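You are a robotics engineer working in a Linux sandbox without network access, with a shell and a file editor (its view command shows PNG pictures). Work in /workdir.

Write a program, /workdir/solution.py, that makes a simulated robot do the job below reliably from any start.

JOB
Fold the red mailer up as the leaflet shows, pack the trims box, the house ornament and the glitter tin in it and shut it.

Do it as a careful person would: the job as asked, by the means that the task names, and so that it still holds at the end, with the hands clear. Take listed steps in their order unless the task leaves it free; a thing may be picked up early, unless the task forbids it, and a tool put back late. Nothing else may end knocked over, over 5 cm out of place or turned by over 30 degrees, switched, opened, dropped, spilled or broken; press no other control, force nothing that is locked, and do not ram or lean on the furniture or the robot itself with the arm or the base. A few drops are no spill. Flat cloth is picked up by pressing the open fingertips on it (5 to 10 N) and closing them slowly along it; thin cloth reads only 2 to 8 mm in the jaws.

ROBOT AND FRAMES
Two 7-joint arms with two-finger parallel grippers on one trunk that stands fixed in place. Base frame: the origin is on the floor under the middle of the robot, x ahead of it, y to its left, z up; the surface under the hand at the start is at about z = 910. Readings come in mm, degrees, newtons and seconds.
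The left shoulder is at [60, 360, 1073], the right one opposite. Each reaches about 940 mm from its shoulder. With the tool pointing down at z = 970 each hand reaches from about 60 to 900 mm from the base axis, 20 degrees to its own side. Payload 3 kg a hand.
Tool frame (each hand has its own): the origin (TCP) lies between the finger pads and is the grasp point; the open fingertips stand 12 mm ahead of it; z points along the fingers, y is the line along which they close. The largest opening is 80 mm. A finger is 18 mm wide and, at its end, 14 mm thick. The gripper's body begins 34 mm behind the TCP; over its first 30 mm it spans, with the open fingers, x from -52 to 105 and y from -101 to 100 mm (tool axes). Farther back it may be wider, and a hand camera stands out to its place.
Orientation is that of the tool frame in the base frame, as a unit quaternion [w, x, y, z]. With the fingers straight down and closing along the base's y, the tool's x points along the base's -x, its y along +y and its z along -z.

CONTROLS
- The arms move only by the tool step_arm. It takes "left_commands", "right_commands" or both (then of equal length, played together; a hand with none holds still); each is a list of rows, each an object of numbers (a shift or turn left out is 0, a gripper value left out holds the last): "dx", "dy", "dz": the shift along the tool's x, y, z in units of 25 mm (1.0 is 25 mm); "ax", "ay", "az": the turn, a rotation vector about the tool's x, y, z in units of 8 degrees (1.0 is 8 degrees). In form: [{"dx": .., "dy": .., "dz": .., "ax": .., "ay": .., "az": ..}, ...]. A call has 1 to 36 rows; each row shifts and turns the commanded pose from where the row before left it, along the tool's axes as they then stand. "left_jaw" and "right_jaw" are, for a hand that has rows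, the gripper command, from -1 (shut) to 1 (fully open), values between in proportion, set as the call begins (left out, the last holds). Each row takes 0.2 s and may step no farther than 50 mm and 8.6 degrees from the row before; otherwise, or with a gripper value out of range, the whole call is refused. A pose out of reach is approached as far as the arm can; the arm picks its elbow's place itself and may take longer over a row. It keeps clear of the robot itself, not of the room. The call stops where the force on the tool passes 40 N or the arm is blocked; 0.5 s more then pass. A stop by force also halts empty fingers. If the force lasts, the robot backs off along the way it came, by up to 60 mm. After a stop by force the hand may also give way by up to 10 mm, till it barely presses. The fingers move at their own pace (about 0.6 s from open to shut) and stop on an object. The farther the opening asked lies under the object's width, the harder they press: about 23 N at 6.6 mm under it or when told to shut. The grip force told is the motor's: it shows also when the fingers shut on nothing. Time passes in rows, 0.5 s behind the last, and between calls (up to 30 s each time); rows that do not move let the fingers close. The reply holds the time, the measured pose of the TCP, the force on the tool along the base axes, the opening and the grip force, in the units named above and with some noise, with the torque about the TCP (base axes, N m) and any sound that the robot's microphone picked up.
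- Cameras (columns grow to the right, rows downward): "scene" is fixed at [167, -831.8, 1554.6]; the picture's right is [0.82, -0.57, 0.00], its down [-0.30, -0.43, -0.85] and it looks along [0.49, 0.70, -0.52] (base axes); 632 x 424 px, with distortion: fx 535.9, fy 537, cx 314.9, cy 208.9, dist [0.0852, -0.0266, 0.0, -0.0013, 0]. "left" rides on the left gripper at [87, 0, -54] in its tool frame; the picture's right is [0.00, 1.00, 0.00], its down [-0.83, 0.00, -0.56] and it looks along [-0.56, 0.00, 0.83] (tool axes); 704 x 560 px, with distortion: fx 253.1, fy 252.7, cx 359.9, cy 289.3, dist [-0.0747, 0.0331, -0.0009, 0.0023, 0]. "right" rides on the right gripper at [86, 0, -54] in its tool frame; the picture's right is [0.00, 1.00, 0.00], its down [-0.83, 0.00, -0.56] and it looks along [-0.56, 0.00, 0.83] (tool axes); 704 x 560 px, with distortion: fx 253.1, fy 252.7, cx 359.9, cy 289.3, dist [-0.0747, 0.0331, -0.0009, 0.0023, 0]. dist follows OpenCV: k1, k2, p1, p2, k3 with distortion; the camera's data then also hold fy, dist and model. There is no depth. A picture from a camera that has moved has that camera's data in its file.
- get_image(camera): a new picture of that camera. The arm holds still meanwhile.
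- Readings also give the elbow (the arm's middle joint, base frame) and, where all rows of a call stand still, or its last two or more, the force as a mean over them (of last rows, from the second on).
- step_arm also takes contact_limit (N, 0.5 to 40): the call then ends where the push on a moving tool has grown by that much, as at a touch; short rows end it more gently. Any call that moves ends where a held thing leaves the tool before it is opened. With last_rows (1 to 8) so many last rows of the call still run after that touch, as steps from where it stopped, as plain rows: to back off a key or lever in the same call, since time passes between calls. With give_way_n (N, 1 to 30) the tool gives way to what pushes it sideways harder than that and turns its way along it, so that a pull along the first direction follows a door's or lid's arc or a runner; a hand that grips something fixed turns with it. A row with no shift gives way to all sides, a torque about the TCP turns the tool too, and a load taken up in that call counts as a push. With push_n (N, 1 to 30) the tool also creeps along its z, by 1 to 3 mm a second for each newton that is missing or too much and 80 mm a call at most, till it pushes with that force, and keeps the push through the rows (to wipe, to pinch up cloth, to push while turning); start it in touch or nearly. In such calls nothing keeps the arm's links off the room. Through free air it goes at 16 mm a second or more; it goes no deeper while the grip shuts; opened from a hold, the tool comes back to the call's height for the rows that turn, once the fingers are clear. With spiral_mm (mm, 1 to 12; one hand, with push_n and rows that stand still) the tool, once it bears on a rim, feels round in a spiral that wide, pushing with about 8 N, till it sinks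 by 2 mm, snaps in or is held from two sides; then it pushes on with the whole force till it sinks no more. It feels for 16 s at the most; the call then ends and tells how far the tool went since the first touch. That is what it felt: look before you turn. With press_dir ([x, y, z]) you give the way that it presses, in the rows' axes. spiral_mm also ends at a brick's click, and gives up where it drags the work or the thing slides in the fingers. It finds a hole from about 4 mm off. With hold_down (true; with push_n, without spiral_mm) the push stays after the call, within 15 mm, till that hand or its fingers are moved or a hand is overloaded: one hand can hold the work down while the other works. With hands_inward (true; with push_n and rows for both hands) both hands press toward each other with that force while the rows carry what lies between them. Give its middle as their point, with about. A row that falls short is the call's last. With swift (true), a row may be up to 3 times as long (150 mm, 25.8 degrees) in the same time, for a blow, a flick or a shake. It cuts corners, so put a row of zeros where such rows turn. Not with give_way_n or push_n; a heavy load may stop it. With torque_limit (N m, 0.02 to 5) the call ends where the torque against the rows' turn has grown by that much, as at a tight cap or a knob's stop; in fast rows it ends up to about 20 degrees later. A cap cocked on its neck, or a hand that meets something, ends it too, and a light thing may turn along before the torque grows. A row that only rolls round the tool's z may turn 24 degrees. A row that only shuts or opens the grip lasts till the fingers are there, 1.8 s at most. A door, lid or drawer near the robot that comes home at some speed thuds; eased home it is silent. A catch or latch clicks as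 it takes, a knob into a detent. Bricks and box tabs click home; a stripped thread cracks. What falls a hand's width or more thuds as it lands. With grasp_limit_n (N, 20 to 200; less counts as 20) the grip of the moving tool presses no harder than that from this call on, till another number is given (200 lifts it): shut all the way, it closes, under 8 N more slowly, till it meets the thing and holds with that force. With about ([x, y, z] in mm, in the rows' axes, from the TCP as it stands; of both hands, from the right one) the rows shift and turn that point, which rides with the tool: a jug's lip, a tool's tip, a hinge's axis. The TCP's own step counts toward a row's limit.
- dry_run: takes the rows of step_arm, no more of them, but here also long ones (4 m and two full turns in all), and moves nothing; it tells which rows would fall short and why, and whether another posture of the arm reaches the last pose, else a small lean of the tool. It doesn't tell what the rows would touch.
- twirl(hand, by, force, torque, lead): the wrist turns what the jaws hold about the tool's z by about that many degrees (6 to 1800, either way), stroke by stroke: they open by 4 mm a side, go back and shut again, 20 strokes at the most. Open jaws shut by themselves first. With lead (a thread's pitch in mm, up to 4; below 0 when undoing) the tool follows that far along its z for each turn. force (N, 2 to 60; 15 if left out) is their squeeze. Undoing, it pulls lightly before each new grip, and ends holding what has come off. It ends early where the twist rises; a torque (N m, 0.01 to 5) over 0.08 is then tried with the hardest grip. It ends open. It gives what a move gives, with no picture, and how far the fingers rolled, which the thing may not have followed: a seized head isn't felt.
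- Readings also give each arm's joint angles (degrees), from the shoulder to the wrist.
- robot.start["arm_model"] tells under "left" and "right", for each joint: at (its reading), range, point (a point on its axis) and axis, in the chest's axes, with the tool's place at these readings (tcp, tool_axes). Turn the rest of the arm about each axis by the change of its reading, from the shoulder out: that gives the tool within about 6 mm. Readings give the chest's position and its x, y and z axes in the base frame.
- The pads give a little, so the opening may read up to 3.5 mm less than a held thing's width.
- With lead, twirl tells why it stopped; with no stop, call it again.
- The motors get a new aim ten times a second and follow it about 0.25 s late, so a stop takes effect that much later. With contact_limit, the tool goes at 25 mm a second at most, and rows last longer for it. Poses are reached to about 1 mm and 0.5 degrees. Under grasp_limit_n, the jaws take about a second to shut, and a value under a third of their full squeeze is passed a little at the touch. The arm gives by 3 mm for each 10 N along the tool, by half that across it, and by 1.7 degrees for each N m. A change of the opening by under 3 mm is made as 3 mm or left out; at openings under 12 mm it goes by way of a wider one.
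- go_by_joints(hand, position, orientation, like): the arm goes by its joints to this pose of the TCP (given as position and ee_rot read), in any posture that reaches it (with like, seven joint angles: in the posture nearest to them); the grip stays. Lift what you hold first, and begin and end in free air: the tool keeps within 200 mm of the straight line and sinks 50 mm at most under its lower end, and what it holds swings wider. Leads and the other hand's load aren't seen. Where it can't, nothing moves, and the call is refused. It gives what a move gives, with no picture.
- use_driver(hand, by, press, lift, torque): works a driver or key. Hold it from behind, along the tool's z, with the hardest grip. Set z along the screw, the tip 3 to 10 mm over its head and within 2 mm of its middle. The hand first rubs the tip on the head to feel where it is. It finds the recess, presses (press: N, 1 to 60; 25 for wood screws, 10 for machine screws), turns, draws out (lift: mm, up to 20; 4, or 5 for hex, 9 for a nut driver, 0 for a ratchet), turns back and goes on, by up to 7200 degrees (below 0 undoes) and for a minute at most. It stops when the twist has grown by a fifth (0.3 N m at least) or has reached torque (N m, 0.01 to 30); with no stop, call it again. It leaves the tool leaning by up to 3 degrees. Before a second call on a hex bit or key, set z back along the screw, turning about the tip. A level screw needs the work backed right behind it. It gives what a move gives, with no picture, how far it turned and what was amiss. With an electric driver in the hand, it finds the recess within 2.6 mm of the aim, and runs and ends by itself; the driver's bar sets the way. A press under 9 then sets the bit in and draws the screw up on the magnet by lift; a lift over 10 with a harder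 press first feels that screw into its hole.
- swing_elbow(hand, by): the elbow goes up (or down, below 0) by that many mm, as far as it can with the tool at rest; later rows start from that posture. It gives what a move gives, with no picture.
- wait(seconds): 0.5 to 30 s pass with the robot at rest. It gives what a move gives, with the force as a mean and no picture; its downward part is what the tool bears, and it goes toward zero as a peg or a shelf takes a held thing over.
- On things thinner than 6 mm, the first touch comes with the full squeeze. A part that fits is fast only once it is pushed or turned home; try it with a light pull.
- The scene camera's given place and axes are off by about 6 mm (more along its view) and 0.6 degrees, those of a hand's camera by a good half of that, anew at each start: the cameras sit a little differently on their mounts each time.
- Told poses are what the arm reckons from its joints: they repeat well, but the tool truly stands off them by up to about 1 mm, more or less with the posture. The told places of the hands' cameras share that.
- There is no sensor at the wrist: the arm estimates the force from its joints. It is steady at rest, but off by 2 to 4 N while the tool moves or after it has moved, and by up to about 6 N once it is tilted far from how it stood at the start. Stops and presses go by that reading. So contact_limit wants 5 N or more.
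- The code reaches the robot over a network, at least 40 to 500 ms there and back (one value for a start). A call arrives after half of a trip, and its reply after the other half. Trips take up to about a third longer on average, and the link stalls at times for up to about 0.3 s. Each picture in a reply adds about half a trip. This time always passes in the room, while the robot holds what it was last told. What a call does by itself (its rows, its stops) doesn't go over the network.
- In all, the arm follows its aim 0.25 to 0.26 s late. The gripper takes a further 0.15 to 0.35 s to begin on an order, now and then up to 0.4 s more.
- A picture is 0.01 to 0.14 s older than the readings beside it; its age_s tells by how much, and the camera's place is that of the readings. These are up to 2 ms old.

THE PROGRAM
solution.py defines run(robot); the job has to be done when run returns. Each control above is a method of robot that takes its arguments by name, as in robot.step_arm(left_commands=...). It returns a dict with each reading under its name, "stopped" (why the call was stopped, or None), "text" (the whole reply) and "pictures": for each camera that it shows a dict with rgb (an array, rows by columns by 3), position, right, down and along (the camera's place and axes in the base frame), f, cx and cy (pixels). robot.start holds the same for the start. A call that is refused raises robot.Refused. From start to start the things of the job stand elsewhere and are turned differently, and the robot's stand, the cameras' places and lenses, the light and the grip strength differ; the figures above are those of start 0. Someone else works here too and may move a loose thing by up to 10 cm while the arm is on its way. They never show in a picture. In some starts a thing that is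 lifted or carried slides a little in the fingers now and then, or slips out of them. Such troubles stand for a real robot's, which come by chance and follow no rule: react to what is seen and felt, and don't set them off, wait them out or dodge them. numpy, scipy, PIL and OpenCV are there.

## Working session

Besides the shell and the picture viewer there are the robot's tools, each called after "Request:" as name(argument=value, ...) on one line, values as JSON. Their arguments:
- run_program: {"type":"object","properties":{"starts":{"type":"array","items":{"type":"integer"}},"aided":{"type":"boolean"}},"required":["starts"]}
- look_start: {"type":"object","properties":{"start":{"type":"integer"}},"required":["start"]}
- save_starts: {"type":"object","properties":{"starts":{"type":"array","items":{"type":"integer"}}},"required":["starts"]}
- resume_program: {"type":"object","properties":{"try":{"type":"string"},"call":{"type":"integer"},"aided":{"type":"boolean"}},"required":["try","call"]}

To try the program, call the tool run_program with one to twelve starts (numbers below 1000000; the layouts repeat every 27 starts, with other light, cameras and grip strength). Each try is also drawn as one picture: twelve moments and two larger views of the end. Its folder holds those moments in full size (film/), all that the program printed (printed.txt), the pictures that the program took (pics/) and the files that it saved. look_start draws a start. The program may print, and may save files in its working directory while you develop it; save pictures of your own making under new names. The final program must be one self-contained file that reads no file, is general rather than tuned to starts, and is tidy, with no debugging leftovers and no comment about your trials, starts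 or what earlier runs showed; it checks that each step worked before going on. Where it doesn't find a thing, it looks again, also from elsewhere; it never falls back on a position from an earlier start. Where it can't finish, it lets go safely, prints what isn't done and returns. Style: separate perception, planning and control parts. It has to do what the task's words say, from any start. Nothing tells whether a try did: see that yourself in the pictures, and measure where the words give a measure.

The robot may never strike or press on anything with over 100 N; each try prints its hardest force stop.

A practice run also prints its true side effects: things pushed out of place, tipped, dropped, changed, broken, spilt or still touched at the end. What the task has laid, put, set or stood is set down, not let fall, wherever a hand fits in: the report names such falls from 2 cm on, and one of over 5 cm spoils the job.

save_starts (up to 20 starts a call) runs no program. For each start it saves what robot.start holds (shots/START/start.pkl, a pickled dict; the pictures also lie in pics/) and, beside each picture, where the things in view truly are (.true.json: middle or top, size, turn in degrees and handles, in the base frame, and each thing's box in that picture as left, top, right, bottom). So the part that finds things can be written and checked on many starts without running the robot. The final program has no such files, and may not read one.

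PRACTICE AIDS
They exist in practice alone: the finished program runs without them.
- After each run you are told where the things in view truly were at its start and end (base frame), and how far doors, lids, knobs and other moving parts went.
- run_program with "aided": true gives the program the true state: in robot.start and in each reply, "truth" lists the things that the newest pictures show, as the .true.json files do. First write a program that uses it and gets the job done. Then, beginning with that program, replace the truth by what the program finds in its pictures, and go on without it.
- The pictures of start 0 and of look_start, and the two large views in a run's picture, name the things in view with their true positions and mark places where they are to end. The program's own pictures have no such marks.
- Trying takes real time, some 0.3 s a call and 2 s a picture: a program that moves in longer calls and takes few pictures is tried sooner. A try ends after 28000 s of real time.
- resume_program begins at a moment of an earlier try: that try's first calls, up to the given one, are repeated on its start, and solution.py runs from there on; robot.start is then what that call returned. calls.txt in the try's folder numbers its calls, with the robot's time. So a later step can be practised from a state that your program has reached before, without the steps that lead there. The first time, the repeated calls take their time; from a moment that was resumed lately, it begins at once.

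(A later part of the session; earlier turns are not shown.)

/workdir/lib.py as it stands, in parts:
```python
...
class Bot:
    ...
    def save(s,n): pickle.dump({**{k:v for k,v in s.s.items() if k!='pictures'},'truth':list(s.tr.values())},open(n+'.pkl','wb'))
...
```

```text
truly, at the start (base frame, mm): red mailer middle [684.0, 62.0, 911.0], turned 21.0 degrees; trims box middle [745.0, -137.0, 919.0], turned 99.0 degrees; red mailer inside top [683.0, 66.0, 913.0], turned 21.0 degrees; house ornament middle [531.0, -139.0, 919.0], turned -147.0 degrees; glitter tin middle [637.0, -220.0, 919.0], turned 6.0 degrees; window wall middle [442.0, -340.0, 949.0], turned -135.0 degrees; snowy tree middle [565.0, -307.0, 957.0], turned -90.0 degrees; window wall middle [472.0, -370.0, 949.0], turned -135.0 degrees; red door gable middle [502.0, -400.0, 975.0], turned -135.0 degrees; red mailer lid middle [622.0, 225.0, 911.0], turned to -0.0 degrees (shut 90.0, open 0.0); red mailer right lid wing middle [727.0, 265.0, 911.0], turned to 0.0 degrees (shut 90.0, open 0.0); red mailer tuck flap middle [592.0, 303.0, 911.0], turned to -0.0 degrees (shut 90.0, open 0.0); blue window gable middle [531.0, -430.0, 975.0], turned -135.0 degrees; red mailer back wall middle [653.0, 145.0, 911.0], turned to -0.0 degrees (shut 90.0, open 0.0); wall holder middle [487.0, -385.0, 919.0], turned -135.0 degrees; snowy tree middle [618.0, -360.0, 957.0], turned -90.0 degrees
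truly, at the end (base frame, mm): red mailer right wall top middle [562.0, 3.0, 980.0], turned to 86.6 degrees (shut 90.0, open 0.0); red mailer left wall top middle [560.0, 193.0, 980.0], turned to 89.4 degrees (shut 90.0, open 0.0); red mailer right front ear middle [531.0, 2.0, 944.0], turned to 89.5 degrees (shut 90.0, open 0.0); red mailer left front ear middle [530.0, 193.0, 944.0], turned to 89.5 degrees (shut 90.0, open 0.0); red mailer right lid wing middle [563.0, 11.0, 953.0], turned to 91.6 degrees (shut 90.0, open 0.0); red mailer left lid wing middle [562.0, 184.0, 953.0], turned to 91.3 degrees (shut 90.0, open 0.0); red mailer right outer wall middle [562.0, -1.0, 946.0], turned to 89.6 degrees (shut 90.0, open 0.0); red mailer left outer wall middle [560.0, 196.0, 946.0], turned to 89.6 degrees (shut 90.0, open 0.0); red mailer right inner wall middle [562.0, 6.0, 946.0], turned to 92.8 degrees (shut 90.0, open 0.0); red mailer left inner wall middle [560.0, 189.0, 946.0], turned to 90.0 degrees (shut 90.0, open 0.0); red mailer lid middle [561.0, 98.0, 978.0], turned to 90.9 degrees (shut 90.0, open 0.0); red mailer front wall middle [507.0, 97.0, 945.0], turned to 89.3 degrees (shut 90.0, open 0.0); red mailer tuck flap middle [510.0, 97.0, 945.0], turned to 88.7 degrees (shut 90.0, open 0.0); dishwasher tablet middle [620.0, 410.0, 917.0], turned -66.0 degrees; window wall middle [442.0, -340.0, 949.0], turned -135.0 degrees; snowy tree middle [565.0, -307.0, 957.0], turned -90.0 degrees
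truly, parts that move: red mailer lid turns from 90 (shut) to 0 (open) degrees: -0 at the start, -5.6 to 90.9 on the way, 90.9 at the end; red mailer right lid wing turns from 90 (shut) to 0 (open) degrees: 0 at the start, -1.4 to 172 on the way, 91.6 at the end; red mailer tuck flap turns from 90 (shut) to 0 (open) degrees: -0 at the start, -0 to 112.7 on the way, 88.7 at the end; red mailer back wall turns from 90 (shut) to 0 (open) degrees: -0 at the start, -0.1 to 147.5 on the way, 91.1 at the end; red mailer left front ear turns from 90 (shut) to 0 (open) degrees: -0 at the start, -27.9 to 125.1 on the way, 89.5 at the end; red mailer left outer wall turns from 90 (shut) to 0 (open) degrees: -0 at the start, -0 to 90.3 on the way, 89.6 at the end; red mailer front wall turns from 90 (shut) to 0 (open) degrees: 0 at the start, 0 to 147 on the way, 89.3 at the end; red mailer left wall top turns from 90 (shut) to 0 (open) degrees: -0 at the start, -0 to 99 on the way, 89.4 at the end

start 195: the program ran to its end; ended at 1241 s after 677 calls; force stops 0; side effects: none; picture: runs/162_start195/film.png
truly, at the start (base frame, mm): red mailer middle [607.0, 73.0, 911.0], turned 34.0 degrees; trims box middle [734.0, -160.0, 919.0], turned -176.0 degrees; red mailer inside top [605.0, 76.0, 913.0], turned 34.0 degrees; house ornament middle [606.0, -186.0, 919.0], turned 161.0 degrees; glitter tin middle [870.0, -53.0, 919.0], turned 12.0 degrees; red door gable middle [502.0, -400.0, 975.0], turned -135.0 degrees; blue window gable middle [531.0, -429.0, 975.0], turned -135.0 degrees; window wall middle [472.0, -370.0, 949.0], turned -135.0 degrees; snowy tree middle [565.0, -307.0, 957.0], turned -90.0 degrees; window wall middle [442.0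, -340.0, 949.0], turned -135.0 degrees; snowy tree middle [618.0, -360.0, 957.0], turned -90.0 degrees; wall holder middle [487.0, -385.0, 919.0], turned -135.0 degrees; red mailer right back ear middle [658.0, 211.0, 911.0], turned to 0.0 degrees (shut 90.0, open 0.0); red mailer right lid wing middle [603.0, 280.0, 911.0], turned to 0.0 degrees (shut 90.0, open 0.0); red mailer back wall middle [558.0, 146.0, 911.0], turned to -0.0 degrees (shut 90.0, open 0.0); red mailer lid middle [510.0, 218.0, 911.0], turned to -0.0 degrees (shut 90.0, open 0.0)
truly, at the end (base frame, mm): red mailer right wall top middle [562.0, 5.0, 980.0], turned to 88.4 degrees (shut 90.0, open 0.0); red mailer left wall top middle [563.0, 195.0, 980.0], turned to 89.7 degrees (shut 90.0, open 0.0); red mailer left front ear middle [532.0, 195.0, 944.0], turned to 89.5 degrees (shut 90.0, open 0.0); red mailer right front ear middle [532.0, 5.0, 944.0], turned to 89.5 degrees (shut 90.0, open 0.0); red mailer left lid wing middle [564.0, 186.0, 953.0], turned to 92.8 degrees (shut 90.0, open 0.0); red mailer right lid wing middle [563.0, 14.0, 953.0], turned to 93.4 degrees (shut 90.0, open 0.0); red mailer left outer wall middle [563.0, 198.0, 946.0], turned to 89.6 degrees (shut 90.0, open 0.0); red mailer right outer wall middle [562.0, 1.0, 946.0], turned to 89.6 degrees (shut 90.0, open 0.0); red mailer right inner wall middle [562.0, 8.0, 946.0], turned to 91.0 degrees (shut 90.0, open 0.0); red mailer left inner wall middle [563.0, 191.0, 946.0], turned to 89.7 degrees (shut 90.0, open 0.0); red mailer lid middle [563.0, 100.0, 978.0], turned to 90.8 degrees (shut 90.0, open 0.0); red mailer front wall middle [508.0, 100.0, 945.0], turned to 89.3 degrees (shut 90.0, open 0.0);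 red mailer tuck flap middle [511.0, 100.0, 945.0], turned to 88.8 degrees (shut 90.0, open 0.0); dishwasher tablet middle [620.0, 410.0, 917.0], turned -66.0 degrees; window wall middle [442.0, -340.0, 949.0], turned -135.0 degrees; snowy tree middle [565.0, -307.0, 957.0], turned -90.0 degrees
truly, parts that move: red mailer right back ear turns from 90 (shut) to 0 (open) degrees: 0 at the start, -25.7 to 137.2 on the way, 89.5 at the end; red mailer right lid wing turns from 90 (shut) to 0 (open) degrees: 0 at the start, -1.4 to 172 on the way, 93.4 at the end; red mailer back wall turns from 90 (shut) to 0 (open) degrees: -0 at the start, -0.6 to 147.8 on the way, 91.1 at the end; red mailer lid turns from 90 (shut) to 0 (open) degrees: -0 at the start, -7 to 90.8 on the way, 90.8 at the end; red mailer left front ear turns from 90 (shut) to 0 (open) degrees: -0 at the start, -32.6 to 122.7 on the way, 89.5 at the end; red mailer left outer wall turns from 90 (shut) to 0 (open) degrees: -0 at the start, -1.2 to 90.3 on the way, 89.6 at the end; red mailer left wall top turns from 90 (shut) to 0 (open) degrees: -0 at the start, -0 to 99 on the way, 89.7 at the end; red mailer tuck flap turns from 90 (shut) to 0 (open) degrees: -0 at the start, -0 to 115.4 on the way, 88.8 at the end

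start 196: the program ran to its end; ended at 956 s after 641 calls; force stops 0; side effects: none; picture: runs/162_start196/film.png
truly, at the start (base frame, mm): red mailer middle [662.0, 99.0, 911.0], turned -70.0 degrees; trims box middle [624.0, -204.0, 919.0], turned -88.0 degrees; red mailer inside top [666.0, 100.0, 913.0], turned -70.0 degrees; house ornament middle [511.0, -281.0, 919.0], turned 54.0 degrees; glitter tin middle [800.0, -138.0, 919.0], turned -178.0 degrees; snowy tree middle [565.0, -357.0, 957.0], turned -90.0 degrees; red door gable middle [502.0, -450.0, 975.0], turned -135.0 degrees; snowy tree middle [618.0, -410.0, 957.0], turned -90.0 degrees; window wall middle [472.0, -420.0, 949.0], turned -135.0 degrees; window wall middle [442.0, -390.0, 949.0], turned -135.0 degrees; blue window gable middle [531.0, -479.0, 975.0], turned -135.0 degrees; red mailer left front ear middle [540.0, 181.0, 911.0], turned to -0.0 degrees (shut 90.0, open 0.0); red mailer left outer wall middle [617.0, 223.0, 911.0], turned to -0.0 degrees (shut 90.0, open 0.0); red mailer left wall top middle [604.0, 258.0, 911.0], turned to 0.0 degrees (shut 90.0, open 0.0); red mailer front wall middle [580.0, 69.0, 911.0], turned to 0.0 degrees (shut 90.0, open 0.0); red mailer left inner wall middle [592.0, 293.0, 911.0], turned to 0.0 degrees (shut 90.0, open 0.0)
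truly, at the end (base frame, mm): red mailer right wall top middle [561.0, 2.0, 980.0], turned to 88.9 degrees (shut 90.0, open 0.0); red mailer left wall top middle [561.0, 193.0, 980.0], turned to 90.1 degrees (shut 90.0, open 0.0); red mailer left front ear middle [530.0, 193.0, 944.0], turned to 89.5 degrees (shut 90.0, open 0.0); red mailer right lid wing middle [562.0, 11.0, 952.0], turned to 90.8 degrees (shut 90.0, open 0.0); red mailer right outer wall middle [561.0, -1.0, 946.0], turned to 89.6 degrees (shut 90.0, open 0.0); red mailer left lid wing middle [562.0, 185.0, 952.0], turned to 90.2 degrees (shut 90.0, open 0.0); red mailer right inner wall middle [561.0, 6.0, 946.0], turned to 90.5 degrees (shut 90.0, open 0.0); red mailer left outer wall middle [561.0, 196.0, 946.0], turned to 89.6 degrees (shut 90.0, open 0.0); red mailer left inner wall middle [561.0, 189.0, 946.0], turned to 89.3 degrees (shut 90.0, open 0.0); red mailer lid middle [561.0, 98.0, 977.0], turned to 91.5 degrees (shut 90.0, open 0.0); red mailer front wall middle [506.0, 98.0, 945.0], turned to 89.3 degrees (shut 90.0, open 0.0); dishwasher tablet middle [620.0, 360.0, 917.0], turned -66.0 degrees; dishwasher tablet middle [635.0, 420.0, 917.0], turned -78.0 degrees; dishwasher program dial middle [453.0, 315.0, 797.0], turned to 0.0 degrees (shut 0.0, open 240.0); dishwasher tablet middle [620.0, 480.0, 917.0], turned -90.0 degrees; dishwasher start button middle [462.0, 32.0, 791.0], slid to -0.0 (shut 0.0, open 2.0)
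truly, parts that move: red mailer left front ear turns from 90 (shut) to 0 (open) degrees: -0 at the start, -28.4 to 125.5 on the way, 89.5 at the end; red mailer left outer wall turns from 90 (shut) to 0 (open) degrees: -0 at the start, -0 to 90.4 on the way, 89.6 at the end; red mailer left wall top turns from 90 (shut) to 0 (open) degrees: 0 at the start, 0 to 99 on the way, 90.1 at the end; red mailer front wall turns from 90 (shut) to 0 (open) degrees: 0 at the start, 0 to 147.6 on the way, 89.3 at the end; red mailer left inner wall turns from 90 (shut) to 0 (open) degrees: 0 at the start, 0 to 108.7 on the way, 89.3 at the end; red mailer right front ear turns from 90 (shut) to 0 (open) degrees: -0 at the start, -28.4 to 126.7 on the way, 89.5 at the end; red mailer left back ear turns from 90 (shut) to 0 (open) degrees: 0 at the start, -26.7 to 134 on the way, 89.5 at the end; red mailer right outer wall turns from 90 (shut) to 0 (open) degrees: -0 at the start, -1 to 90.4 on the way, 89.6 at the end

start 197: the program ran to its end; ended at 1122 s after 685 calls; force stops 0; side effects: none; picture: runs/162_start197/film.png
truly, at the start (base frame, mm): red mailer middle [592.0, 110.0, 911.0], turned -81.0 degrees; trims box middle [813.0, -120.0, 919.0], turned -32.0 degrees; red mailer inside top [596.0, 110.0, 913.0], turned -81.0 degrees; house ornament middle [565.0, -229.0, 919.0], turned 170.0 degrees; glitter tin middle [659.0, -187.0, 919.0], turned 65.0 degrees; red mailer left outer wall middle [570.0, 240.0, 911.0], turned to -0.0 degrees (shut 90.0, open 0.0); red mailer left wall top middle [564.0, 277.0, 911.0], turned to 0.0 degrees (shut 90.0, open 0.0); red mailer left front ear middle [487.0, 213.0, 911.0], turned to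 -0.0 degrees (shut 90.0, open 0.0); snowy tree middle [615.0, -307.0, 957.0], turned -90.0 degrees; red mailer left inner wall middle [558.0, 314.0, 911.0], turned to 0.0 degrees (shut 90.0, open 0.0); window wall middle [492.0, -340.0, 949.0], turned -135.0 degrees; red door gable middle [552.0, -400.0, 975.0], turned -135.0 degrees; window wall middle [522.0, -370.0, 949.0], turned -135.0 degrees; red mailer left back ear middle [658.0, 241.0, 911.0], turned to 0.0 degrees (shut 90.0, open 0.0); snowy tree middle [668.0, -360.0, 957.0], turned -90.0 degrees; blue window gable middle [581.0, -430.0, 975.0], turned -135.0 degrees
truly, at the end (base frame, mm): red mailer right wall top middle [578.0, 4.0, 980.0], turned to 89.3 degrees (shut 90.0, open 0.0); red mailer left wall top middle [572.0, 194.0, 980.0], turned to 90.1 degrees (shut 90.0, open 0.0); red mailer right front ear middle [547.0, 3.0, 944.0], turned to 89.5 degrees (shut 90.0, open 0.0); red mailer left front ear middle [542.0, 193.0, 944.0], turned to 89.5 degrees (shut 90.0, open 0.0); red mailer right lid wing middle [579.0, 13.0, 952.0], turned to 91.5 degrees (shut 90.0, open 0.0); red mailer right outer wall middle [578.0, 1.0, 946.0], turned to 89.6 degrees (shut 90.0, open 0.0); red mailer left lid wing middle [574.0, 186.0, 952.0], turned to 91.6 degrees (shut 90.0, open 0.0); red mailer right inner wall middle [578.0, 8.0, 946.0], turned to 90.1 degrees (shut 90.0, open 0.0); red mailer left outer wall middle [572.0, 198.0, 946.0], turned to 89.6 degrees (shut 90.0, open 0.0); red mailer left inner wall middle [572.0, 191.0, 946.0], turned to 89.3 degrees (shut 90.0, open 0.0); red mailer lid middle [575.0, 99.0, 977.0], turned to 91.1 degrees (shut 90.0, open 0.0); red mailer front wall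 middle [520.0, 98.0, 945.0], turned to 89.2 degrees (shut 90.0, open 0.0); window wall middle [492.0, -340.0, 949.0], turned -135.0 degrees; dishwasher tablet middle [670.0, 410.0, 917.0], turned -66.0 degrees; snowy tree middle [615.0, -307.0, 957.0], turned -90.0 degrees; dishwasher program dial middle [503.0, 365.0, 797.0], turned to 0.0 degrees (shut 0.0, open 240.0)
truly, parts that move: red mailer left outer wall turns from 90 (shut) to 0 (open) degrees: -0 at the start, -0 to 90.3 on the way, 89.6 at the end; red mailer left wall top turns from 90 (shut) to 0 (open) degrees: 0 at the start, 0 to 99.1 on the way, 90.1 at the end; red mailer left front ear turns from 90 (shut) to 0 (open) degrees: -0 at the start, -28.8 to 125.3 on the way, 89.5 at the end; red mailer left inner wall turns from 90 (shut) to 0 (open) degrees: 0 at the start, -0.1 to 107.9 on the way, 89.3 at the end; red mailer left back ear turns from 90 (shut) to 0 (open) degrees: 0 at the start, -24.7 to 134.9 on the way, 89.5 at the end; red mailer right outer wall turns from 90 (shut) to 0 (open) degrees: -0 at the start, -0.4 to 90.4 on the way, 89.6 at the end; red mailer right wall top turns from 90 (shut) to 0 (open) degrees: 0 at the start, -0.4 to 99.1 on the way, 89.3 at the end; red mailer right inner wall turns from 90 (shut) to 0 (open) degrees: 0 at the start, 0 to 109.7 on the way, 90.1 at the end
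```

```bash
cd /workdir; awk '/^== 6/,/^== 7/' runs/162_start176/log.txt | cut -c1-230 | head -70
```

```text
== 6 roll the right wall in call 276 t=408
  .#278 t=412 hold_front>approach:1709 l p[ 475  328 1096] F[ 0 -2  2] w35.6 g0 lfe=66 rfe=67 lbe=68 rbe=69 | [ 36 -34 -28 147 -22  55 -69]
  .#280 t=414 hold_front>approach:1711 l p[ 499  132 1015] F[-1  0  1] w35.6 g0 fw=79 lfe=66 lbe=68 bw=76 rfe=67 rbe=69 | [ 47  -9 -18 140 -13  40 -52]
 #281 check hold_front 0.90 [-0.6  0.2  0. ] true [-0.9 -0.7  0. ]
  .#283 t=416 roll_first_side>hold_front:1762 l p[500 134 945] F[0 0 1] w35.6 g0 fw=79 lfe=66 lbe=68 bw=76 rfe=67 rbe=69 | [ 46  -1 -19 144 -12  28 -53]
  .#284 t=418 hold_front>shut_on_card:1754 l p[500 134 945] F[-1  0  1] w2.5 g37 fw=79 lfe=66 lbe=68 bw=76 rfe=67 rbe=69 | [ 46  -1 -19 144 -12  28 -52]
  .#286 t=421 roll_first_side>raise_side:2325 r p[ 475 -151 1095] F[ 0 -1  0] w49.7 g0 fw=79 lfe=66 lbe=68 bw=75 rfe=67 rbe=69 | [ 58 -27 -42 145  43  47 -11]
  .#288 t=423 roll_first_side>raise_side:2326 r p[ 561 -190 1035] F[ 0 -1  0] w49.7 g0 fw=78 lfe=66 lbe=68 bw=75 rfe=67 | [ 66   0 -60 131  60  62 -31]
  .#290 MOVED red mailer [560  88 912 -90] -> [559  98 966 -89  20] since 288
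  .#290 t=426 roll_first_side>raise_side:2327 l p[ 499  154 1002] F[ 0 -2 -1] w2.5 g37 fw=64 lfe=66 low=3 lbe=68 bw=75 rfe=67 | [ 49 -12 -26 148  14  26 -77]
  .#291 t=427 roll_first_side>raise_side:2328 r p[ 560 -157 1000] F[ 2 -9  2] w49.3 g0 fw=63 lfe=66 low=2 lbe=68 row=-2 bw=75 lwt=1 rfe=67 rbe=69 | [ 66   7 -57 131  69  61 -35]
  .#293 MOVED red mailer [560 103 963 -88] -> [561  88 912 -89   0] since 291
  .#293 t=431 roll_first_side>raise_side:2329 r p[ 559 -100 1005] F[ 1 -2  0] w49.7 g0 l p[499 133 947] F[-1  1  4] w2.5 g37 fw=78 lfe=66 rfe=67 rbe=69 lbe=68 bw=74 | [ 75   7 -56 128  61  52 -22] [ 45  -2 -17 144 -11  27 -52]
  .#294 t=432 roll_side>roll_first_side:2285 l p[506 133 947] F[-1  2  3] w2.5 g38 lfe=66 rfe=67 rbe=69 lbe=68 bw=75 | [ 44   2 -17 136   2  41 -64]
  .#296 t=437 roll_side>roll_first_side:2286 r p[551  -8 997] F[-1 -2  1] w49.7 g0 rfe=67 lfe=66 rbe=69 lbe=68 bw=75 | [ 89  12 -53 129  58  23 -15]
  .#297 t=439 roll_first_side>let_go:1775 l p[506 133 946] F[-1 -1  0] w19.4 g0 fw=82 rfe=67 lfe=66 rbe=69 lbe=68 bw=75 | [ 44   2 -17 136   1  41 -64]
  .#298 t=440 roll_first_side>let_go:1776 l p[ 505  133 1007] F[ 0  1 -2] w19.4 g0 rfe=67 rbe=69 fw=82 lfe=66 lbe=68 bw=75 | [ 44  -4 -16 133  -1  50 -62]
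  .#300 t=445 roll_side>roll_first_side:2288 l p[ 576  154 1203] F[-1  1  1] w0.0 g29 rfe=67 rbe=69 fw=82 bw=75 | [ 29 -15  -5 124 -18  46  34]
  .#302 t=447 roll_side>roll_first_side:2289 l p[ 722  124 1134] F[-2 -1  1] w0.0 g28 rfe=67 rbe=69 fw=82 bw=75 | [ 27  12  -6 102 -13  39  30]
  .#304 t=450 roll_side>roll_first_side:2291 l p[ 614  124 1133] F[1 0 2] w0.0 g29 rfe=67 rbe=69 l=2 fw=82 bw=92 | [ 29  -4  -4 123 -20  37  38]
  .#306 t=455 roll_first_side>roll_inner_wall:2336 r p[556  -1 968] F[-5  4 27] w49.3 g0 rfe=67 rbe=68 fw=82 bw=92 l=3 | [103  31 -67 122  28  33  20]
  .#308 t=458 roll_side>roll_first_side:2297 l p[ 532  244 1188] F[-2  0  0] w0.0 g28 rfe=67 rbe=68 row=4 fw=82 | [ 29 -28 -12 138 -20  44  29]
== TROUBLE #308 the right wall didn't roll in
  .#310 t=463 go_back:1644 r p[551  -8 997] F[ 0 -1  0] w49.7 g0 rfe=67 rbe=69 fw=82 bw=86 | [ 87  11 -50 129  56  22 -14]
  .#312 t=469 go_back:1644 r p[ 559  -99 1005] F[ 0 -1  1] w49.7 g0 rfe=67 rbe=69 fw=82 bw=86 | [ 70   7 -52 128  60  51 -22]
  .#314 t=473 go_back:1644 r p[ 559 -153  998] F[0 1 1] w49.7 g0 rfe=67 rbe=69 lfe=66 | [ 63   7 -54 131  69  61 -35]
  .#315 t=474 go_back:1644 r p[ 561 -189 1034] F[ 1  0 -1] w49.7 g0 rfe=67 rbe=69 lfe=66 | [ 61   0 -56 131  60  62 -31]
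  .#317 t=476 go_back:1644 r p[ 474 -151 1095] F[ 1 -2  0] w49.7 g0 rfe=67 rbe=69 lfe=66 lbe=68 | [ 58 -27 -42 145  42  47 -10]
  .#319 t=480 go_back:1644 r p[ 450  -69 1144] F[ 0 -1  1] w49.7 g0 rfe=67 lfe=66 rbe=69 lbe=68 fw=82 | [ 44 -28  -8 148   3  25 -12]
  .#321 t=484 look>retire:1719 l p[ 449  249 1145] F[1 0 0] w0.0 g28 rfe=67 lfe=66 rbe=69 lbe=68 fw=82 | [ 48 -52 -36 158 -19  37 -17]
  #322 go_by_joints retire>take_posture:1600  [ 44 -28  -8 149   3  25 -12] [  8 -43   3 156  33  41 -54]
 #324 begin>look 0.92 [562  88 -89] err [ 0.5  0.2 -0.3] f=82-0 rfe=67+1 rbe=69+1 lfe=66+1 lbe=68+1
  .#326 t=490 hold_front>approach:1709 l p[ 473  327 1096] F[-1  0  0] w36.0 g0 lfe=66 rfe=67 lbe=68 rbe=69 | [  3 -29   2 146   0  55 -85]
  .#328 t=492 hold_front>approach:1711 l p[ 502  132 1016] F[ 0  1 -1] w36.0 g0 fw=82 lfe=66 lbe=68 bw=86 rfe=67 rbe=69 | [ 10  -8  18 138  -2  43 -60]
 #329 check hold_front 0.93 [-0.3 -0.6  0. ] true [-0.5 -0.2  0.3]
  .#331 t=494 roll_first_side>hold_front:1762 l p[502 132 945] F[0 0 1] w36.0 g0 fw=82 lfe=66 lbe=68 bw=86 rfe=67 rbe=69 | [ 10   0  18 142  -7  32 -56]
  .#332 t=496 hold_front>shut_on_card:1754 l p[502 133 945] F[1 0 1] w2.5 g37 fw=82 lfe=66 lbe=68 bw=84 rfe=67 rbe=69 | [ 10   0  18 142  -6  32 -57]
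  .#334 t=499 roll_first_side>raise_side:2325 r p[ 479 -151 1095] F[ 1 -1  1] w49.7 g0 fw=82 lfe=66 lbe=68 bw=82 rfe=67 rbe=69 | [ 59 -26 -43 144  43  48 -11]
  .#336 t=501 roll_first_side>raise_side:2326 r p[ 564 -189 1034] F[ 0 -1  1] w49.7 g0 fw=82 lfe=66 lbe=68 bw=81 rfe=67 | [ 65   2 -60 129  60  63 -32]
  .#338 MOVED red mailer [562  88 912 -89] -> [562  98 974 -89  21] since 336
  .#338 t=503 roll_first_side>raise_side:2327 l p[ 503  153 1003] F[ 0  0 -2] w2.5 g37 fw=71 lfe=66 low=5 lbe=68 bw=80 lwt=2 rfe=67 | [ 12 -10  11 145  28  34 -86]
  .#339 t=505 roll_first_side>raise_side:2328 r p[ 565 -154  999] F[ 1 -3  1] w49.7 g0 fw=71 lfe=66 low=5 lbe=68 bw=80 lwt=2 rfe=67 | [ 67  10 -59 129  70  64 -36]
  .#341 MOVED red mailer [562  98 973 -89] -> [563  89 912 -89   0] since 339
  .#341 t=509 roll_first_side>raise_side:2329 r p[ 564 -100 1005] F[ 0 -3  0] w49.7 g0 l p[504 133 945] F[-1  2  2] w2.5 g37 riw=6 fw=82 lfe=66 rwt=7 row=58 rfe=82 rbe=77 lbe=68 bw=73 | [ 73   9 -56 127  62  54 -23] [ 10   0  18 1
  .#342 t=510 roll_side>roll_first_side:2285 l p[508 133 946] F[-2  0  4] w2.5 g36 riw=6 lfe=66 rwt=6 row=59 lbe=68 rbe=77 rfe=87 bw=73 | [  9   3  18 135  -1  42 -62]
  .#344 t=515 roll_side>roll_first_side:2286 r p[554  -9 999] F[ 2 -2  3] w50.0 g0 rwt=52 riw=13 lfe=66 rbe=92 lbe=68 bw=73 | [ 89  12 -53 128  59  24 -17]
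  .#345 t=517 roll_first_side>let_go:1775 l p[508 133 945] F[-1 -1  0] w19.4 g0 rwt=53 riw=13 lfe=66 rbe=92 lbe=68 bw=73 | [  9   3  18 135  -1  42 -62]
  .#346 t=518 roll_first_side>let_go:1776 l p[ 508  133 1005] F[-1  1 -2] w19.4 g0 rwt=55 riw=11 rbe=92 fw=87 lfe=66 lbe=68 bw=73 | [  9  -3  18 132   2  51 -64]
  .#348 t=523 roll_side>roll_first_side:2288 l p[ 582  154 1201] F[-1  0  0] w0.0 g29 rwt=57 riw=9 fw=86 bw=73 | [ -8 -16  29 124  -3  45  24]
  .#350 t=525 roll_side>roll_first_side:2289 l p[ 726  126 1131] F[ 0 -1  1] w0.0 g28 rwt=57 riw=8 fw=85 bw=73 | [ -6  15  30 100 -26  43  38]
  .#352 t=528 roll_side>roll_first_side:2291 l p[ 618  126 1131] F[ 1 -1  1] w0.0 g29 rwt=57 riw=8 tf=1 l=4 fw=85 | [ -7  -4  31 122 -15  37  36]
  .#354 t=533 roll_first_side>roll_inner_wall:2336 r p[560  -5 958] F[-2 -1  3] w50.0 g0 rwt=98 riw=52 tf=1 l=4 fw=85 | [101  32 -65 122  33  33  16]
  .#355 t=534 roll_first_side>roll_inner_wall:2340 r p[560   7 959] F[-1 -3  1] w38.2 g1 riw=43 rwt=97 tf=1 fw=85 l=3 | [101  33 -65 120  32  34  17]
  .#356 t=536 roll_first_side>roll_inner_wall:2340 r p[560   2 959] F[-1 -2  0] w26.3 g2 riw=55 rwt=98 tf=1 fw=85 l=3 | [101  32 -65 121  32  34  17]
  .#357 t=537 roll_first_side>roll_inner_wall:2341 r p[560  -5 957] F[-1  0  5] w20.5 g11 riw=65 rwt=96 tf=1 fw=85 l=2 | [ 95  31 -62 117  32  44  14]
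  .#359 t=540 roll_side>roll_first_side:2297 l p[ 534  244 1185] F[ 0 -1 -1] w0.0 g29 riw=65 rwt=96 fw=85 | [ -7 -29  20 139   5  42  11]
  .#360 t=542 roll_first_side>lock_side:2347 r p[560  -6 958] F[-2 -2  6] w9.4 g22 riw=105 rwt=74 fw=85 | [ 95  31 -62 117  32  44  15]
  .#361 t=543 roll_first_side>lock_side:2352 r p[560  -7 952] F[-1 -1  1] w14.0 g0 riw=99 rwt=79 fw=85 | [ 95  32 -62 117  33  44  14]
  .#362 t=545 roll_first_side>lock_side:2353 r p[560  -7 952] F[-1 -1  1] w9.4 g5 riw=99 rwt=80 | [ 95  32 -62 117  33  44  14]
  #362 roll_first_side>lock_side:2353  heard: click, click
  .#363 t=546 lock_side>press_wall:2371 r p[560  -6 950] F[-3 -2 16] w9.4 g5 riw=98 rwt=81 | [ 94  32 -62 117  34  44  14]
  .#364 t=547 lock_side>press_wall:2375 r p[560  -6 950] F[-1 -1  2] w9.4 g5 riw=98 rwt=81 | [ 94  32 -62 117  33  44  14]
  .#365 t=549 roll_first_side>lock_side:2359 r p[560  -6 952] F[-1 -1  1] w15.5 g0 riw=97 rwt=81 | [ 94  32 -62 117  33  44  14]
  .#366 t=550 lock_side>press_wall:2371 r p[560  -6 949] F[-2 -1 14] w15.5 g0 riw=91 | [ 94  32 -61 117  34  44  14]
  .#367 t=551 lock_side>press_wall:2371 r p[560  -5 949] F[-5 -1 26] w15.5 g0  | [ 94  32 -61 116  34  44  14]
  .#368 t=553 lock_side>press_wall:2375 r p[560  -6 950] F[-1 -1  1] w15.5 g0  | [ 94  32 -62 117  33  44  14]
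  .#369 t=554 lock_side>let_go:1775 r p[560  -6 950] F[-1 -1  1] w29.5 g0  | [ 94  32 -62 117  33  44  14]
  .#370 t=555 lock_side>let_go:1776 r p[ 551   -7 1010] F[ 1 -1  0] w29.5 g0  | [102  26 -71 116  27  49  18]
  .#372 t=559 look>retire:1719 r p[ 454  -73 1144] F[ 0 -1  0] w29.5 g0 lfe=66 lbe=67 | [ 148   54 -125  142   72   58  -58]
  #373 go_by_joints retire>take_posture:1600  [  8 -31  27 146  40  31 -39] [ -7 -29  20 138   5  42  11]
```

```bash
cd /workdir && cat > solution.py <<'E'
import numpy as np
def run(robot):
    r=robot.start
    print(r.get('text','')[:900])
    for t in r.get('truth') or []:
        if t['name']=='red mailer' or 'front wall' in t['name'] or 'right outer' in t['name']: print(t)
E
python - <<'E'
from PIL import Image
fs=['runs/161_start176/pics/%s.png'%n for n in ('354_right','355_left','361_right','362_left','363_scene')]+['runs/161_start176/film/07_600s.png']
im=Image.new('RGB',(704*3,560*2))
for i,f in enumerate(fs): im.paste(Image.open(f),(704*(i%3),560*(i//3)))
im.resize((1584,840)).save('/tmp/a.png')
E
```

```text
(no output)
```

View /tmp/a.png

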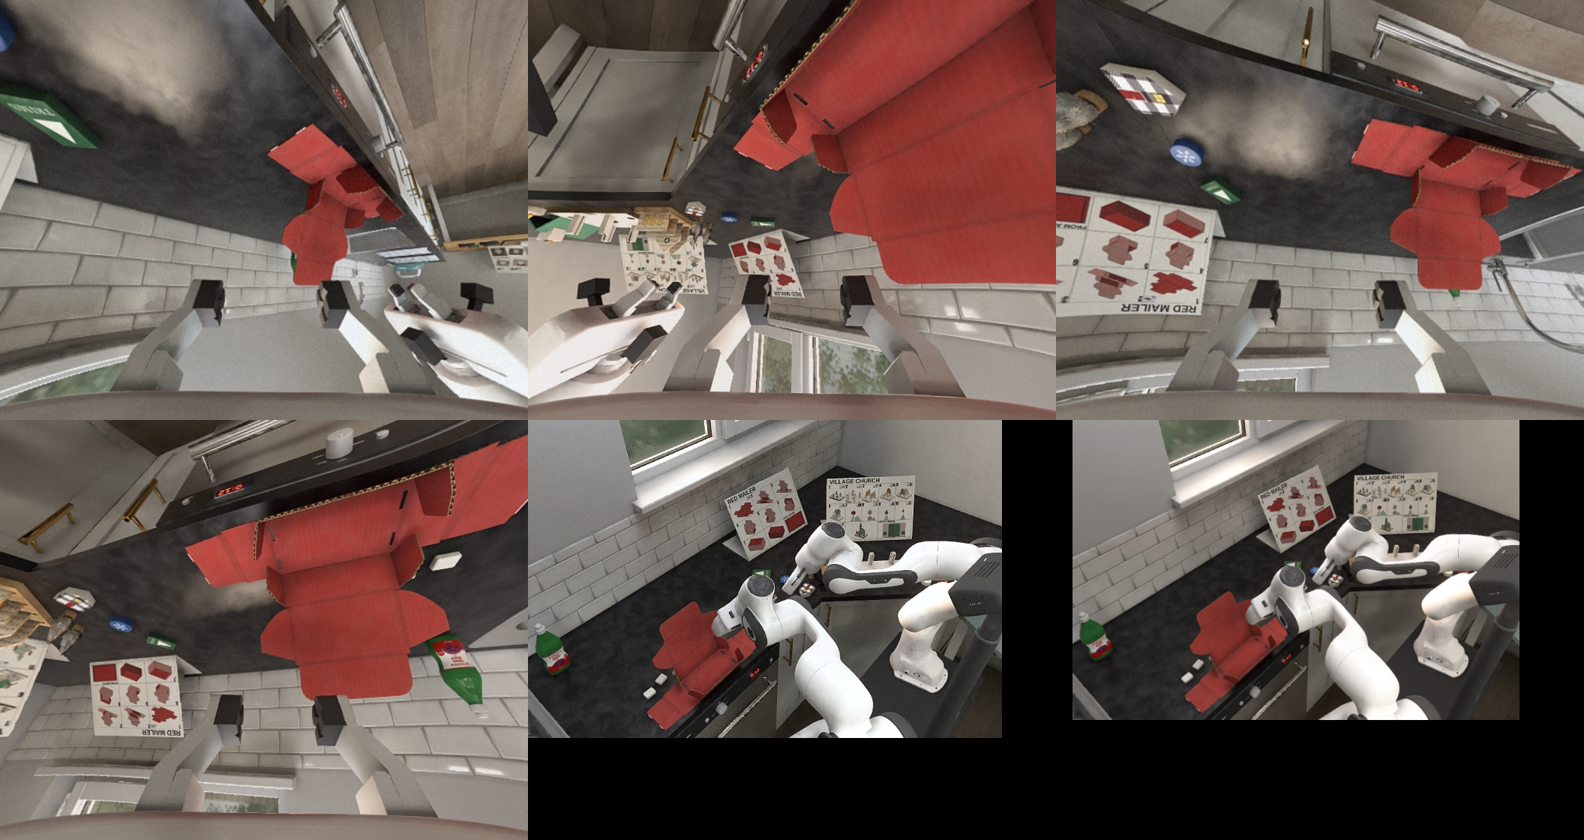

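```bash
cd /workdir && cat src/p3_world.py; grep -n "^def \|^class " src/p2_see.py
```

```text
class World:
    """What is known of the mailer, the things and the cameras' mounts."""

    MOUNT_SPREAD = {key: size * (1.7 if camera == "scene" else 1) for camera, keys in MOUNT_KEYS.items()
                    for key, size in zip(keys, (3.5, 3.5, 4.5, 0.35, 0.35, 0.35))}

    def __init__(self, z):
        self.state = {**dict.fromkeys([*CREASES, *self.MOUNT_SPREAD, "x", "y", "yaw"], 0.0), "z": z}
        self.things = {}                         # name: the pose of its foot
        self.rests = {}                          # name: how it rests on that, if it isn't face up
        self.packed = {}                         # name: that pose in the mailer's frame
        self.locked = set()                      # creases that can't move any more

    @property
    def mailer(self):
        return mailer_pose(self.state)

    def expect(self, pose):
        self.accept({**self.state, "x": pose[0, 3], "y": pose[1, 3], "yaw": yaw_of(pose)})

    def calibrate(self, views, freedom=1.0):
        """Fits the cameras' mounts together with the flat blank. Tells whether all agrees."""
        spread = {key: size * freedom for key, size in self.MOUNT_SPREAD.items()}
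        self.state, share = fit_mailer(views, self.state, {"x": 20, "y": 20, "yaw": 5, **spread})
        return share > 0.7

    def accept(self, state):
        self.state = state
        self.things.update({name: self.mailer @ pose for name, pose in self.packed.items()})

    def track(self, views, moved, suspects):
        """The mailer's state and the share of its rims found. moved: crease: the angle it should now
        have; suspects: the creases that may stand at any angle."""
        fits = []
        for prior in ({**self.state, **moved}, self.state)[:1 + bool(moved)]:
            fits.append(self._measure_folds(views, *self.locate(views, prior, moved), suspects))
            if fits[-1][1] > 0.78:
                break
        return max(fits, key=lambda fit: fit[1])

    def locate(self, views, prior, moved=()):
        """The mailer's state, near the prior one or shifted, and the share of its rims found."""
        fit = self._fit(views, prior, moved)
        if fit[1] < 0.75:
            overlap, state = Overlap(views), prior
            for step, count in ((24, 11), (8, 5)):
                offsets = np.array(sorted(np.arange(-5, 6) * step, key=abs)[:count])
                state = overlap.scan(state, x=state["x"] + offsets, y=state["y"] + offsets)
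                state = overlap.scan(state, yaw=state["yaw"] + offsets / 4)
            other = self._fit(views, state, moved)
            if other[1] > fit[1] + 0.05:
                return other
        return fit

    def _fit(self, views, prior, moved):
        spread = {name: 8 if name in moved else 2 for name in CREASES if name not in self.locked}
        return fit_mailer(views, prior, {"x": 8, "y": 8, "yaw": 4, **spread})

    def _measure_folds(self, views, state, share, suspects):
        """Tries every angle for the creases whose panels don't clearly show where the state has them."""
        overlap, angles, changed = Overlap(views), np.arange(-15.0, 127, 3), []
        expected, found = rim_support(views, state)
        for name in suspects:
            if name in self.locked or found @ BEYOND[name] > 0.65 * expected @ BEYOND[name] + 2:
                continue
            options = [{**state, name: angle} for angle in (state[name], *angles)]
            supports = [rim_support(views, option) for option in options]
            scores = np.array([np.dot((-0.45, 1), support).sum() + overlap(option) / 10
                               for support, option in zip(supports, options)])
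            best = scores.argmax()
            if scores[best] > scores[0] + 3.5 and supports[best][1] @ BEYOND[name] > 4:
                state, (expected, found) = options[best], supports[best]
                changed.append(name)
        return self._fit(views, state, changed) if changed else (state, share)

    def find_things(self, views, names, height=0.0):
        """Searches the counter for things. Gives the names of those that were not found."""
        grid, z = Grid((350, 1020), (-600, 600), 3.0), self.state["z"] + height + THING_HEIGHT
        missing = []
        for name, guesses in search_things(views, self.state, names, grid, z).items():
            pose, match = max((fit_thing(views, self.state, name, guess) for guess in guesses), key=lambda fit: fit[1])
            if match > GOOD_MATCH[name]:
                self.things[name] = pose
                self.rests.pop(name, None)
            else:
                missing.append(name)
        return missing

    def find_fallen(self, views, name, ways=None):
        """Tells whether a thing that doesn't show its top was found. ways: how it may rest, if that is known."""
        match, pose, rest = search_fallen(views, self.state, name, ways or list(rests(name)))
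        if match > 0.62:
            self.things[name], self.rests[name] = pose, rest
        return match > 0.62

    def standing_height(self, name):
        """How high a thing is that has come to stand on an edge; 0 if it lies flat."""
        height = apply(self.rests.get(name, np.eye(4)), body_points(name))[:, 2].max()
        return height * (height > 2 * THING_HEIGHT)

    def track_packed(self, views):
        """Follows the things in the box, which slide about when that is jolted."""
        for name, last in self.packed.items():
            guesses = [self.mailer @ shift(u, v) @ last for u in (0, -7, 7, -14, 14) for v in (0, -8, 8)]
            pose, match = max((fit_thing(views, self.state, name, guess) for guess in guesses), key=lambda fit: fit[1])
            if match > 0.84 and name not in self.rests:
                self.things[name], self.packed[name] = pose, inverse(self.mailer) @ pose

    def outer_edge(self, name):
        """How far to the side a packed thing reaches, where the lid's wings come down deepest."""
        u, v, _ = apply(self.packed[name], wire_points(body_points(name), 21)).T
        return np.abs(u[np.abs(v) < 28]).max(initial=0)

    def track_thing(self, views, name):
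        """Tells whether the thing was found again, at its last place or elsewhere."""
        if name in self.rests:
            return self.find_fallen(views, name, [self.rests[name]])
        pose, match = fit_thing(views, self.state, name, self.things[name])
        if match > GOOD_MATCH[name] - 0.25 * (displacement(name, pose, self.things[name]) < 9):
            self.things[name] = pose
            return True
        return not self.find_things(views, [name])


def displacement(name, a, b):
    """How far a thing's outline lies apart in two poses."""
    outline = [(0, 0, 0)] if name == "glitter tin" else [(x, y, 0) for x, y in THINGS[name]]
    return np.linalg.norm(apply(a, outline) - apply(b, outline), axis=1).max()


GOOD_MATCH = {"trims box": 0.82, "house ornament": 0.82, "glitter tin": 0.66}
9:def sample(image, pixels):
16:class View:
71:class Rims:
133:def on_panels(poses, panel, local):
140:def find_edges(level, soft, pixels, out, reach):
153:def solve(misses, state, prior, spread, scale, nudge=0.05):
169:def fit_mailer(views, prior, spread, reaches=(14, 9, 6, 4, 3, 3)):
196:def rim_support(views, state):
207:class Overlap:
235:class Grid:
262:def blank_outlines(pose):
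266:def search_blank(views, state):
```

```bash
cd /workdir && awk '/^== 9/,/^== 10/' runs/162_start176/log.txt | grep -v "^  \.#.*t=" | cut -c1-200 | head -70; grep -n "MOVED" runs/162_start176/log.txt | tail -12
```

```text
== 9 pack the house ornament call 473 t=720
 #482 house ornament True [ 527 -265   10] err (array([1.2, 1.2, 0. , 0.5]), 0) [353.6 -44.    9. ]
 #490 house ornament True [ 527 -263    9] err (array([0.8, 2.7, 0. , 0.1]), 0) [353.6 -44.    9. ]
  .#492 MOVED house ornament [ 526 -266  919    9] -> [ 545 -180  919   15    0] since 490
 #493 house ornament False [ 527 -263    9] err (array([-18.2, -83.3,   0. ,  -5.9]), 0) [267.9 -23.8   9. ]
 #499 house ornament True [ 546 -179   15] err (array([0.9, 1. , 0. , 0.2]), 0) [267.9 -23.8   9. ]
 #504 house ornament True [ 546 -179   15] err (array([1.1, 0.6, 0. , 0.3]), 0) [267.9 -23.8   9. ]
  .#509 MOVED house ornament [ 546 -180  919   15] -> [ 547 -183  951   15    0] since 508
  .#513 MOVED house ornament [ 547 -183  951   15] -> [ 534 -221  951  -90    1] since 509
  .#514 MOVED house ornament [ 534 -221  951  -90] -> [ 535 -220  920  -90    0] since 513
 #518 house ornament True [ 536 -220  -90] err (array([ 1.3,  0.2,  0. , -0.4]), 0) [307.8 -34.4   9. ]
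 #522 house ornament True [ 536 -220  -90] err (array([ 1.2,  0.2,  0. , -0.3]), 0) [307.8 -34.4   9. ]
 #525 house ornament True [ 535 -220  -90] err (array([-0.2,  0.1,  0. , -0.2]), 0) [307.8 -34.4   9. ]
  .#528 MOVED house ornament [ 535 -220  919  -90] -> [ 533 -220  951  -90    0] since 527
  .#531 MOVED house ornament [ 533 -220  951  -90] -> [566 -45 924 -81   8] since 528
  #531 put_in>carry:2032 stopped in row 16 (right hand): the held thing left the tool; the commanded pose is now the measured one heard: thud
== TROUBLE #531 the thing left the fingers
 #540 pack>look 0.88 [565  88 -89] err [ 0.9  0.3 -0.2]
 #553 house ornament True [567 -43 -74] err (array([2. , 0.6, 0. , 0.6]), 0) [132.2  -1.8   9. ]
 #559 begin>look 0.88 [565  88 -89] err [ 1.3  0.  -0.2]
 #568 house ornament True [567 -43 -74] err (array([2.1, 0.5, 0. , 0.6]), 0) [132.   -2.2   9. ]
== TROUBLE #568 there is no room to take the house ornament
 #577 pack>look 0.86 [565  88 -89] err [ 1.1  0.2 -0.2]
 #590 house ornament True [567 -43 -74] err (array([2.1, 0.7, 0. , 0.6]), 0) [132.1  -1.9   9. ]
 #596 begin>look 0.86 [565  88 -89] err [ 1.   0.1 -0.2]
 #605 house ornament True [567 -43 -74] err (array([2.1, 0.6, 0. , 0.6]), 0) [132.1  -1.9   9. ]
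== TROUBLE #605 there is no room to take the house ornament
 #614 pack>look 0.85 [565  88 -89] err [ 0.9 -0.1 -0.2]
 #627 house ornament True [567 -43 -74] err (array([2.2, 0.7, 0. , 0.5]), 0) [131.9  -1.8   9. ]
 #633 begin>look 0.86 [565  88 -89] err [ 1.1  0.  -0.2]
 #638 check hold_front 0.72 [ 0.4  2.1 -0.6] true [-1.1 -0.   0.2]
  .#643 MOVED red mailer [565  88 912 -89] -> [580 169 912 -90   0] since 641
  .#643 MOVED trims box [569 143 922 -91] -> [584 224 922 -92   0] since 641
 #649 begin>look 0.90 [580 170 -90] err [ 0.2 -0.3 -0.1]
 #655 house ornament True [566 -43 -75] err (array([0.8, 1.1, 0. , 0.4]), 0) [213.7 -14.8   9. ]
 #658 house ornament True [565 -43 -74] err (array([0.3, 0.8, 0. , 0.7]), 0) [213.7 -14.8   9. ]
  .#661 MOVED house ornament [565 -43 919 -75] -> [562 -44 951 -75   0] since 660
  .#664 MOVED house ornament [562 -44 951 -75] -> [ 583  132 1017  -90   20] since 661
 #666 check put_in 0.76 [-0.5  1.2  0.1] true [-0.2  0.3  0.1]
  .#668 MOVED house ornament [ 583  132 1018  -90] -> [583 122 934 -90  20] since 666
  .#669 MOVED house ornament [583 122 934 -90] -> [583 118 922 -90   0] since 668
  #669 INBOX house ornament [50.  3.  0.]
  #670 INBOX house ornament [53.  3.  2.]
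 #674 house ornament True [583 115 -88] err (array([ 0.3,  0.4,  0. , -0.4]), 0) [54.7  2.9 12. ]
 #680 pack>look 0.89 [580 169 -90] err [ 0.2  0.7 -0.1]
== 10 pack the glitter tin call 680 t=1066
431:  .#643 MOVED trims box [569 143 922 -91] -> [584 224 922 -92   0] since 641
444:  .#661 MOVED house ornament [565 -43 919 -75] -> [562 -44 951 -75   0] since 660
446:  .#664 MOVED house ornament [562 -44 951 -75] -> [ 583  132 1017  -90   20] since 661
449:  .#668 MOVED house ornament [ 583  132 1018  -90] -> [583 122 934 -90  20] since 666
451:  .#669 MOVED house ornament [583 122 934 -90] -> [583 118 922 -90   0] since 668
468:  .#690 MOVED red mailer [580 168 911 -90] -> [560  90 912 -89   1] since 688
469:  .#690 MOVED trims box [584 223 922 -92] -> [564 145 923 -91   1] since 688
470:  .#690 MOVED house ornament [583 115 922 -89] -> [564  37 923 -88   1] since 688
483:  .#708 MOVED glitter tin [ 630 -257  919   67] -> [ 629 -258  950   67    0] since 707
485:  .#711 MOVED glitter tin [ 629 -258  950   67] -> [ 560   89 1024   60    0] since 708
488:  .#715 MOVED glitter tin [ 560   89 1024   60] -> [560  89 941  60   0] since 713
490:  .#716 MOVED glitter tin [560  89 941  60] -> [560  90 922  61   0] since 715
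```

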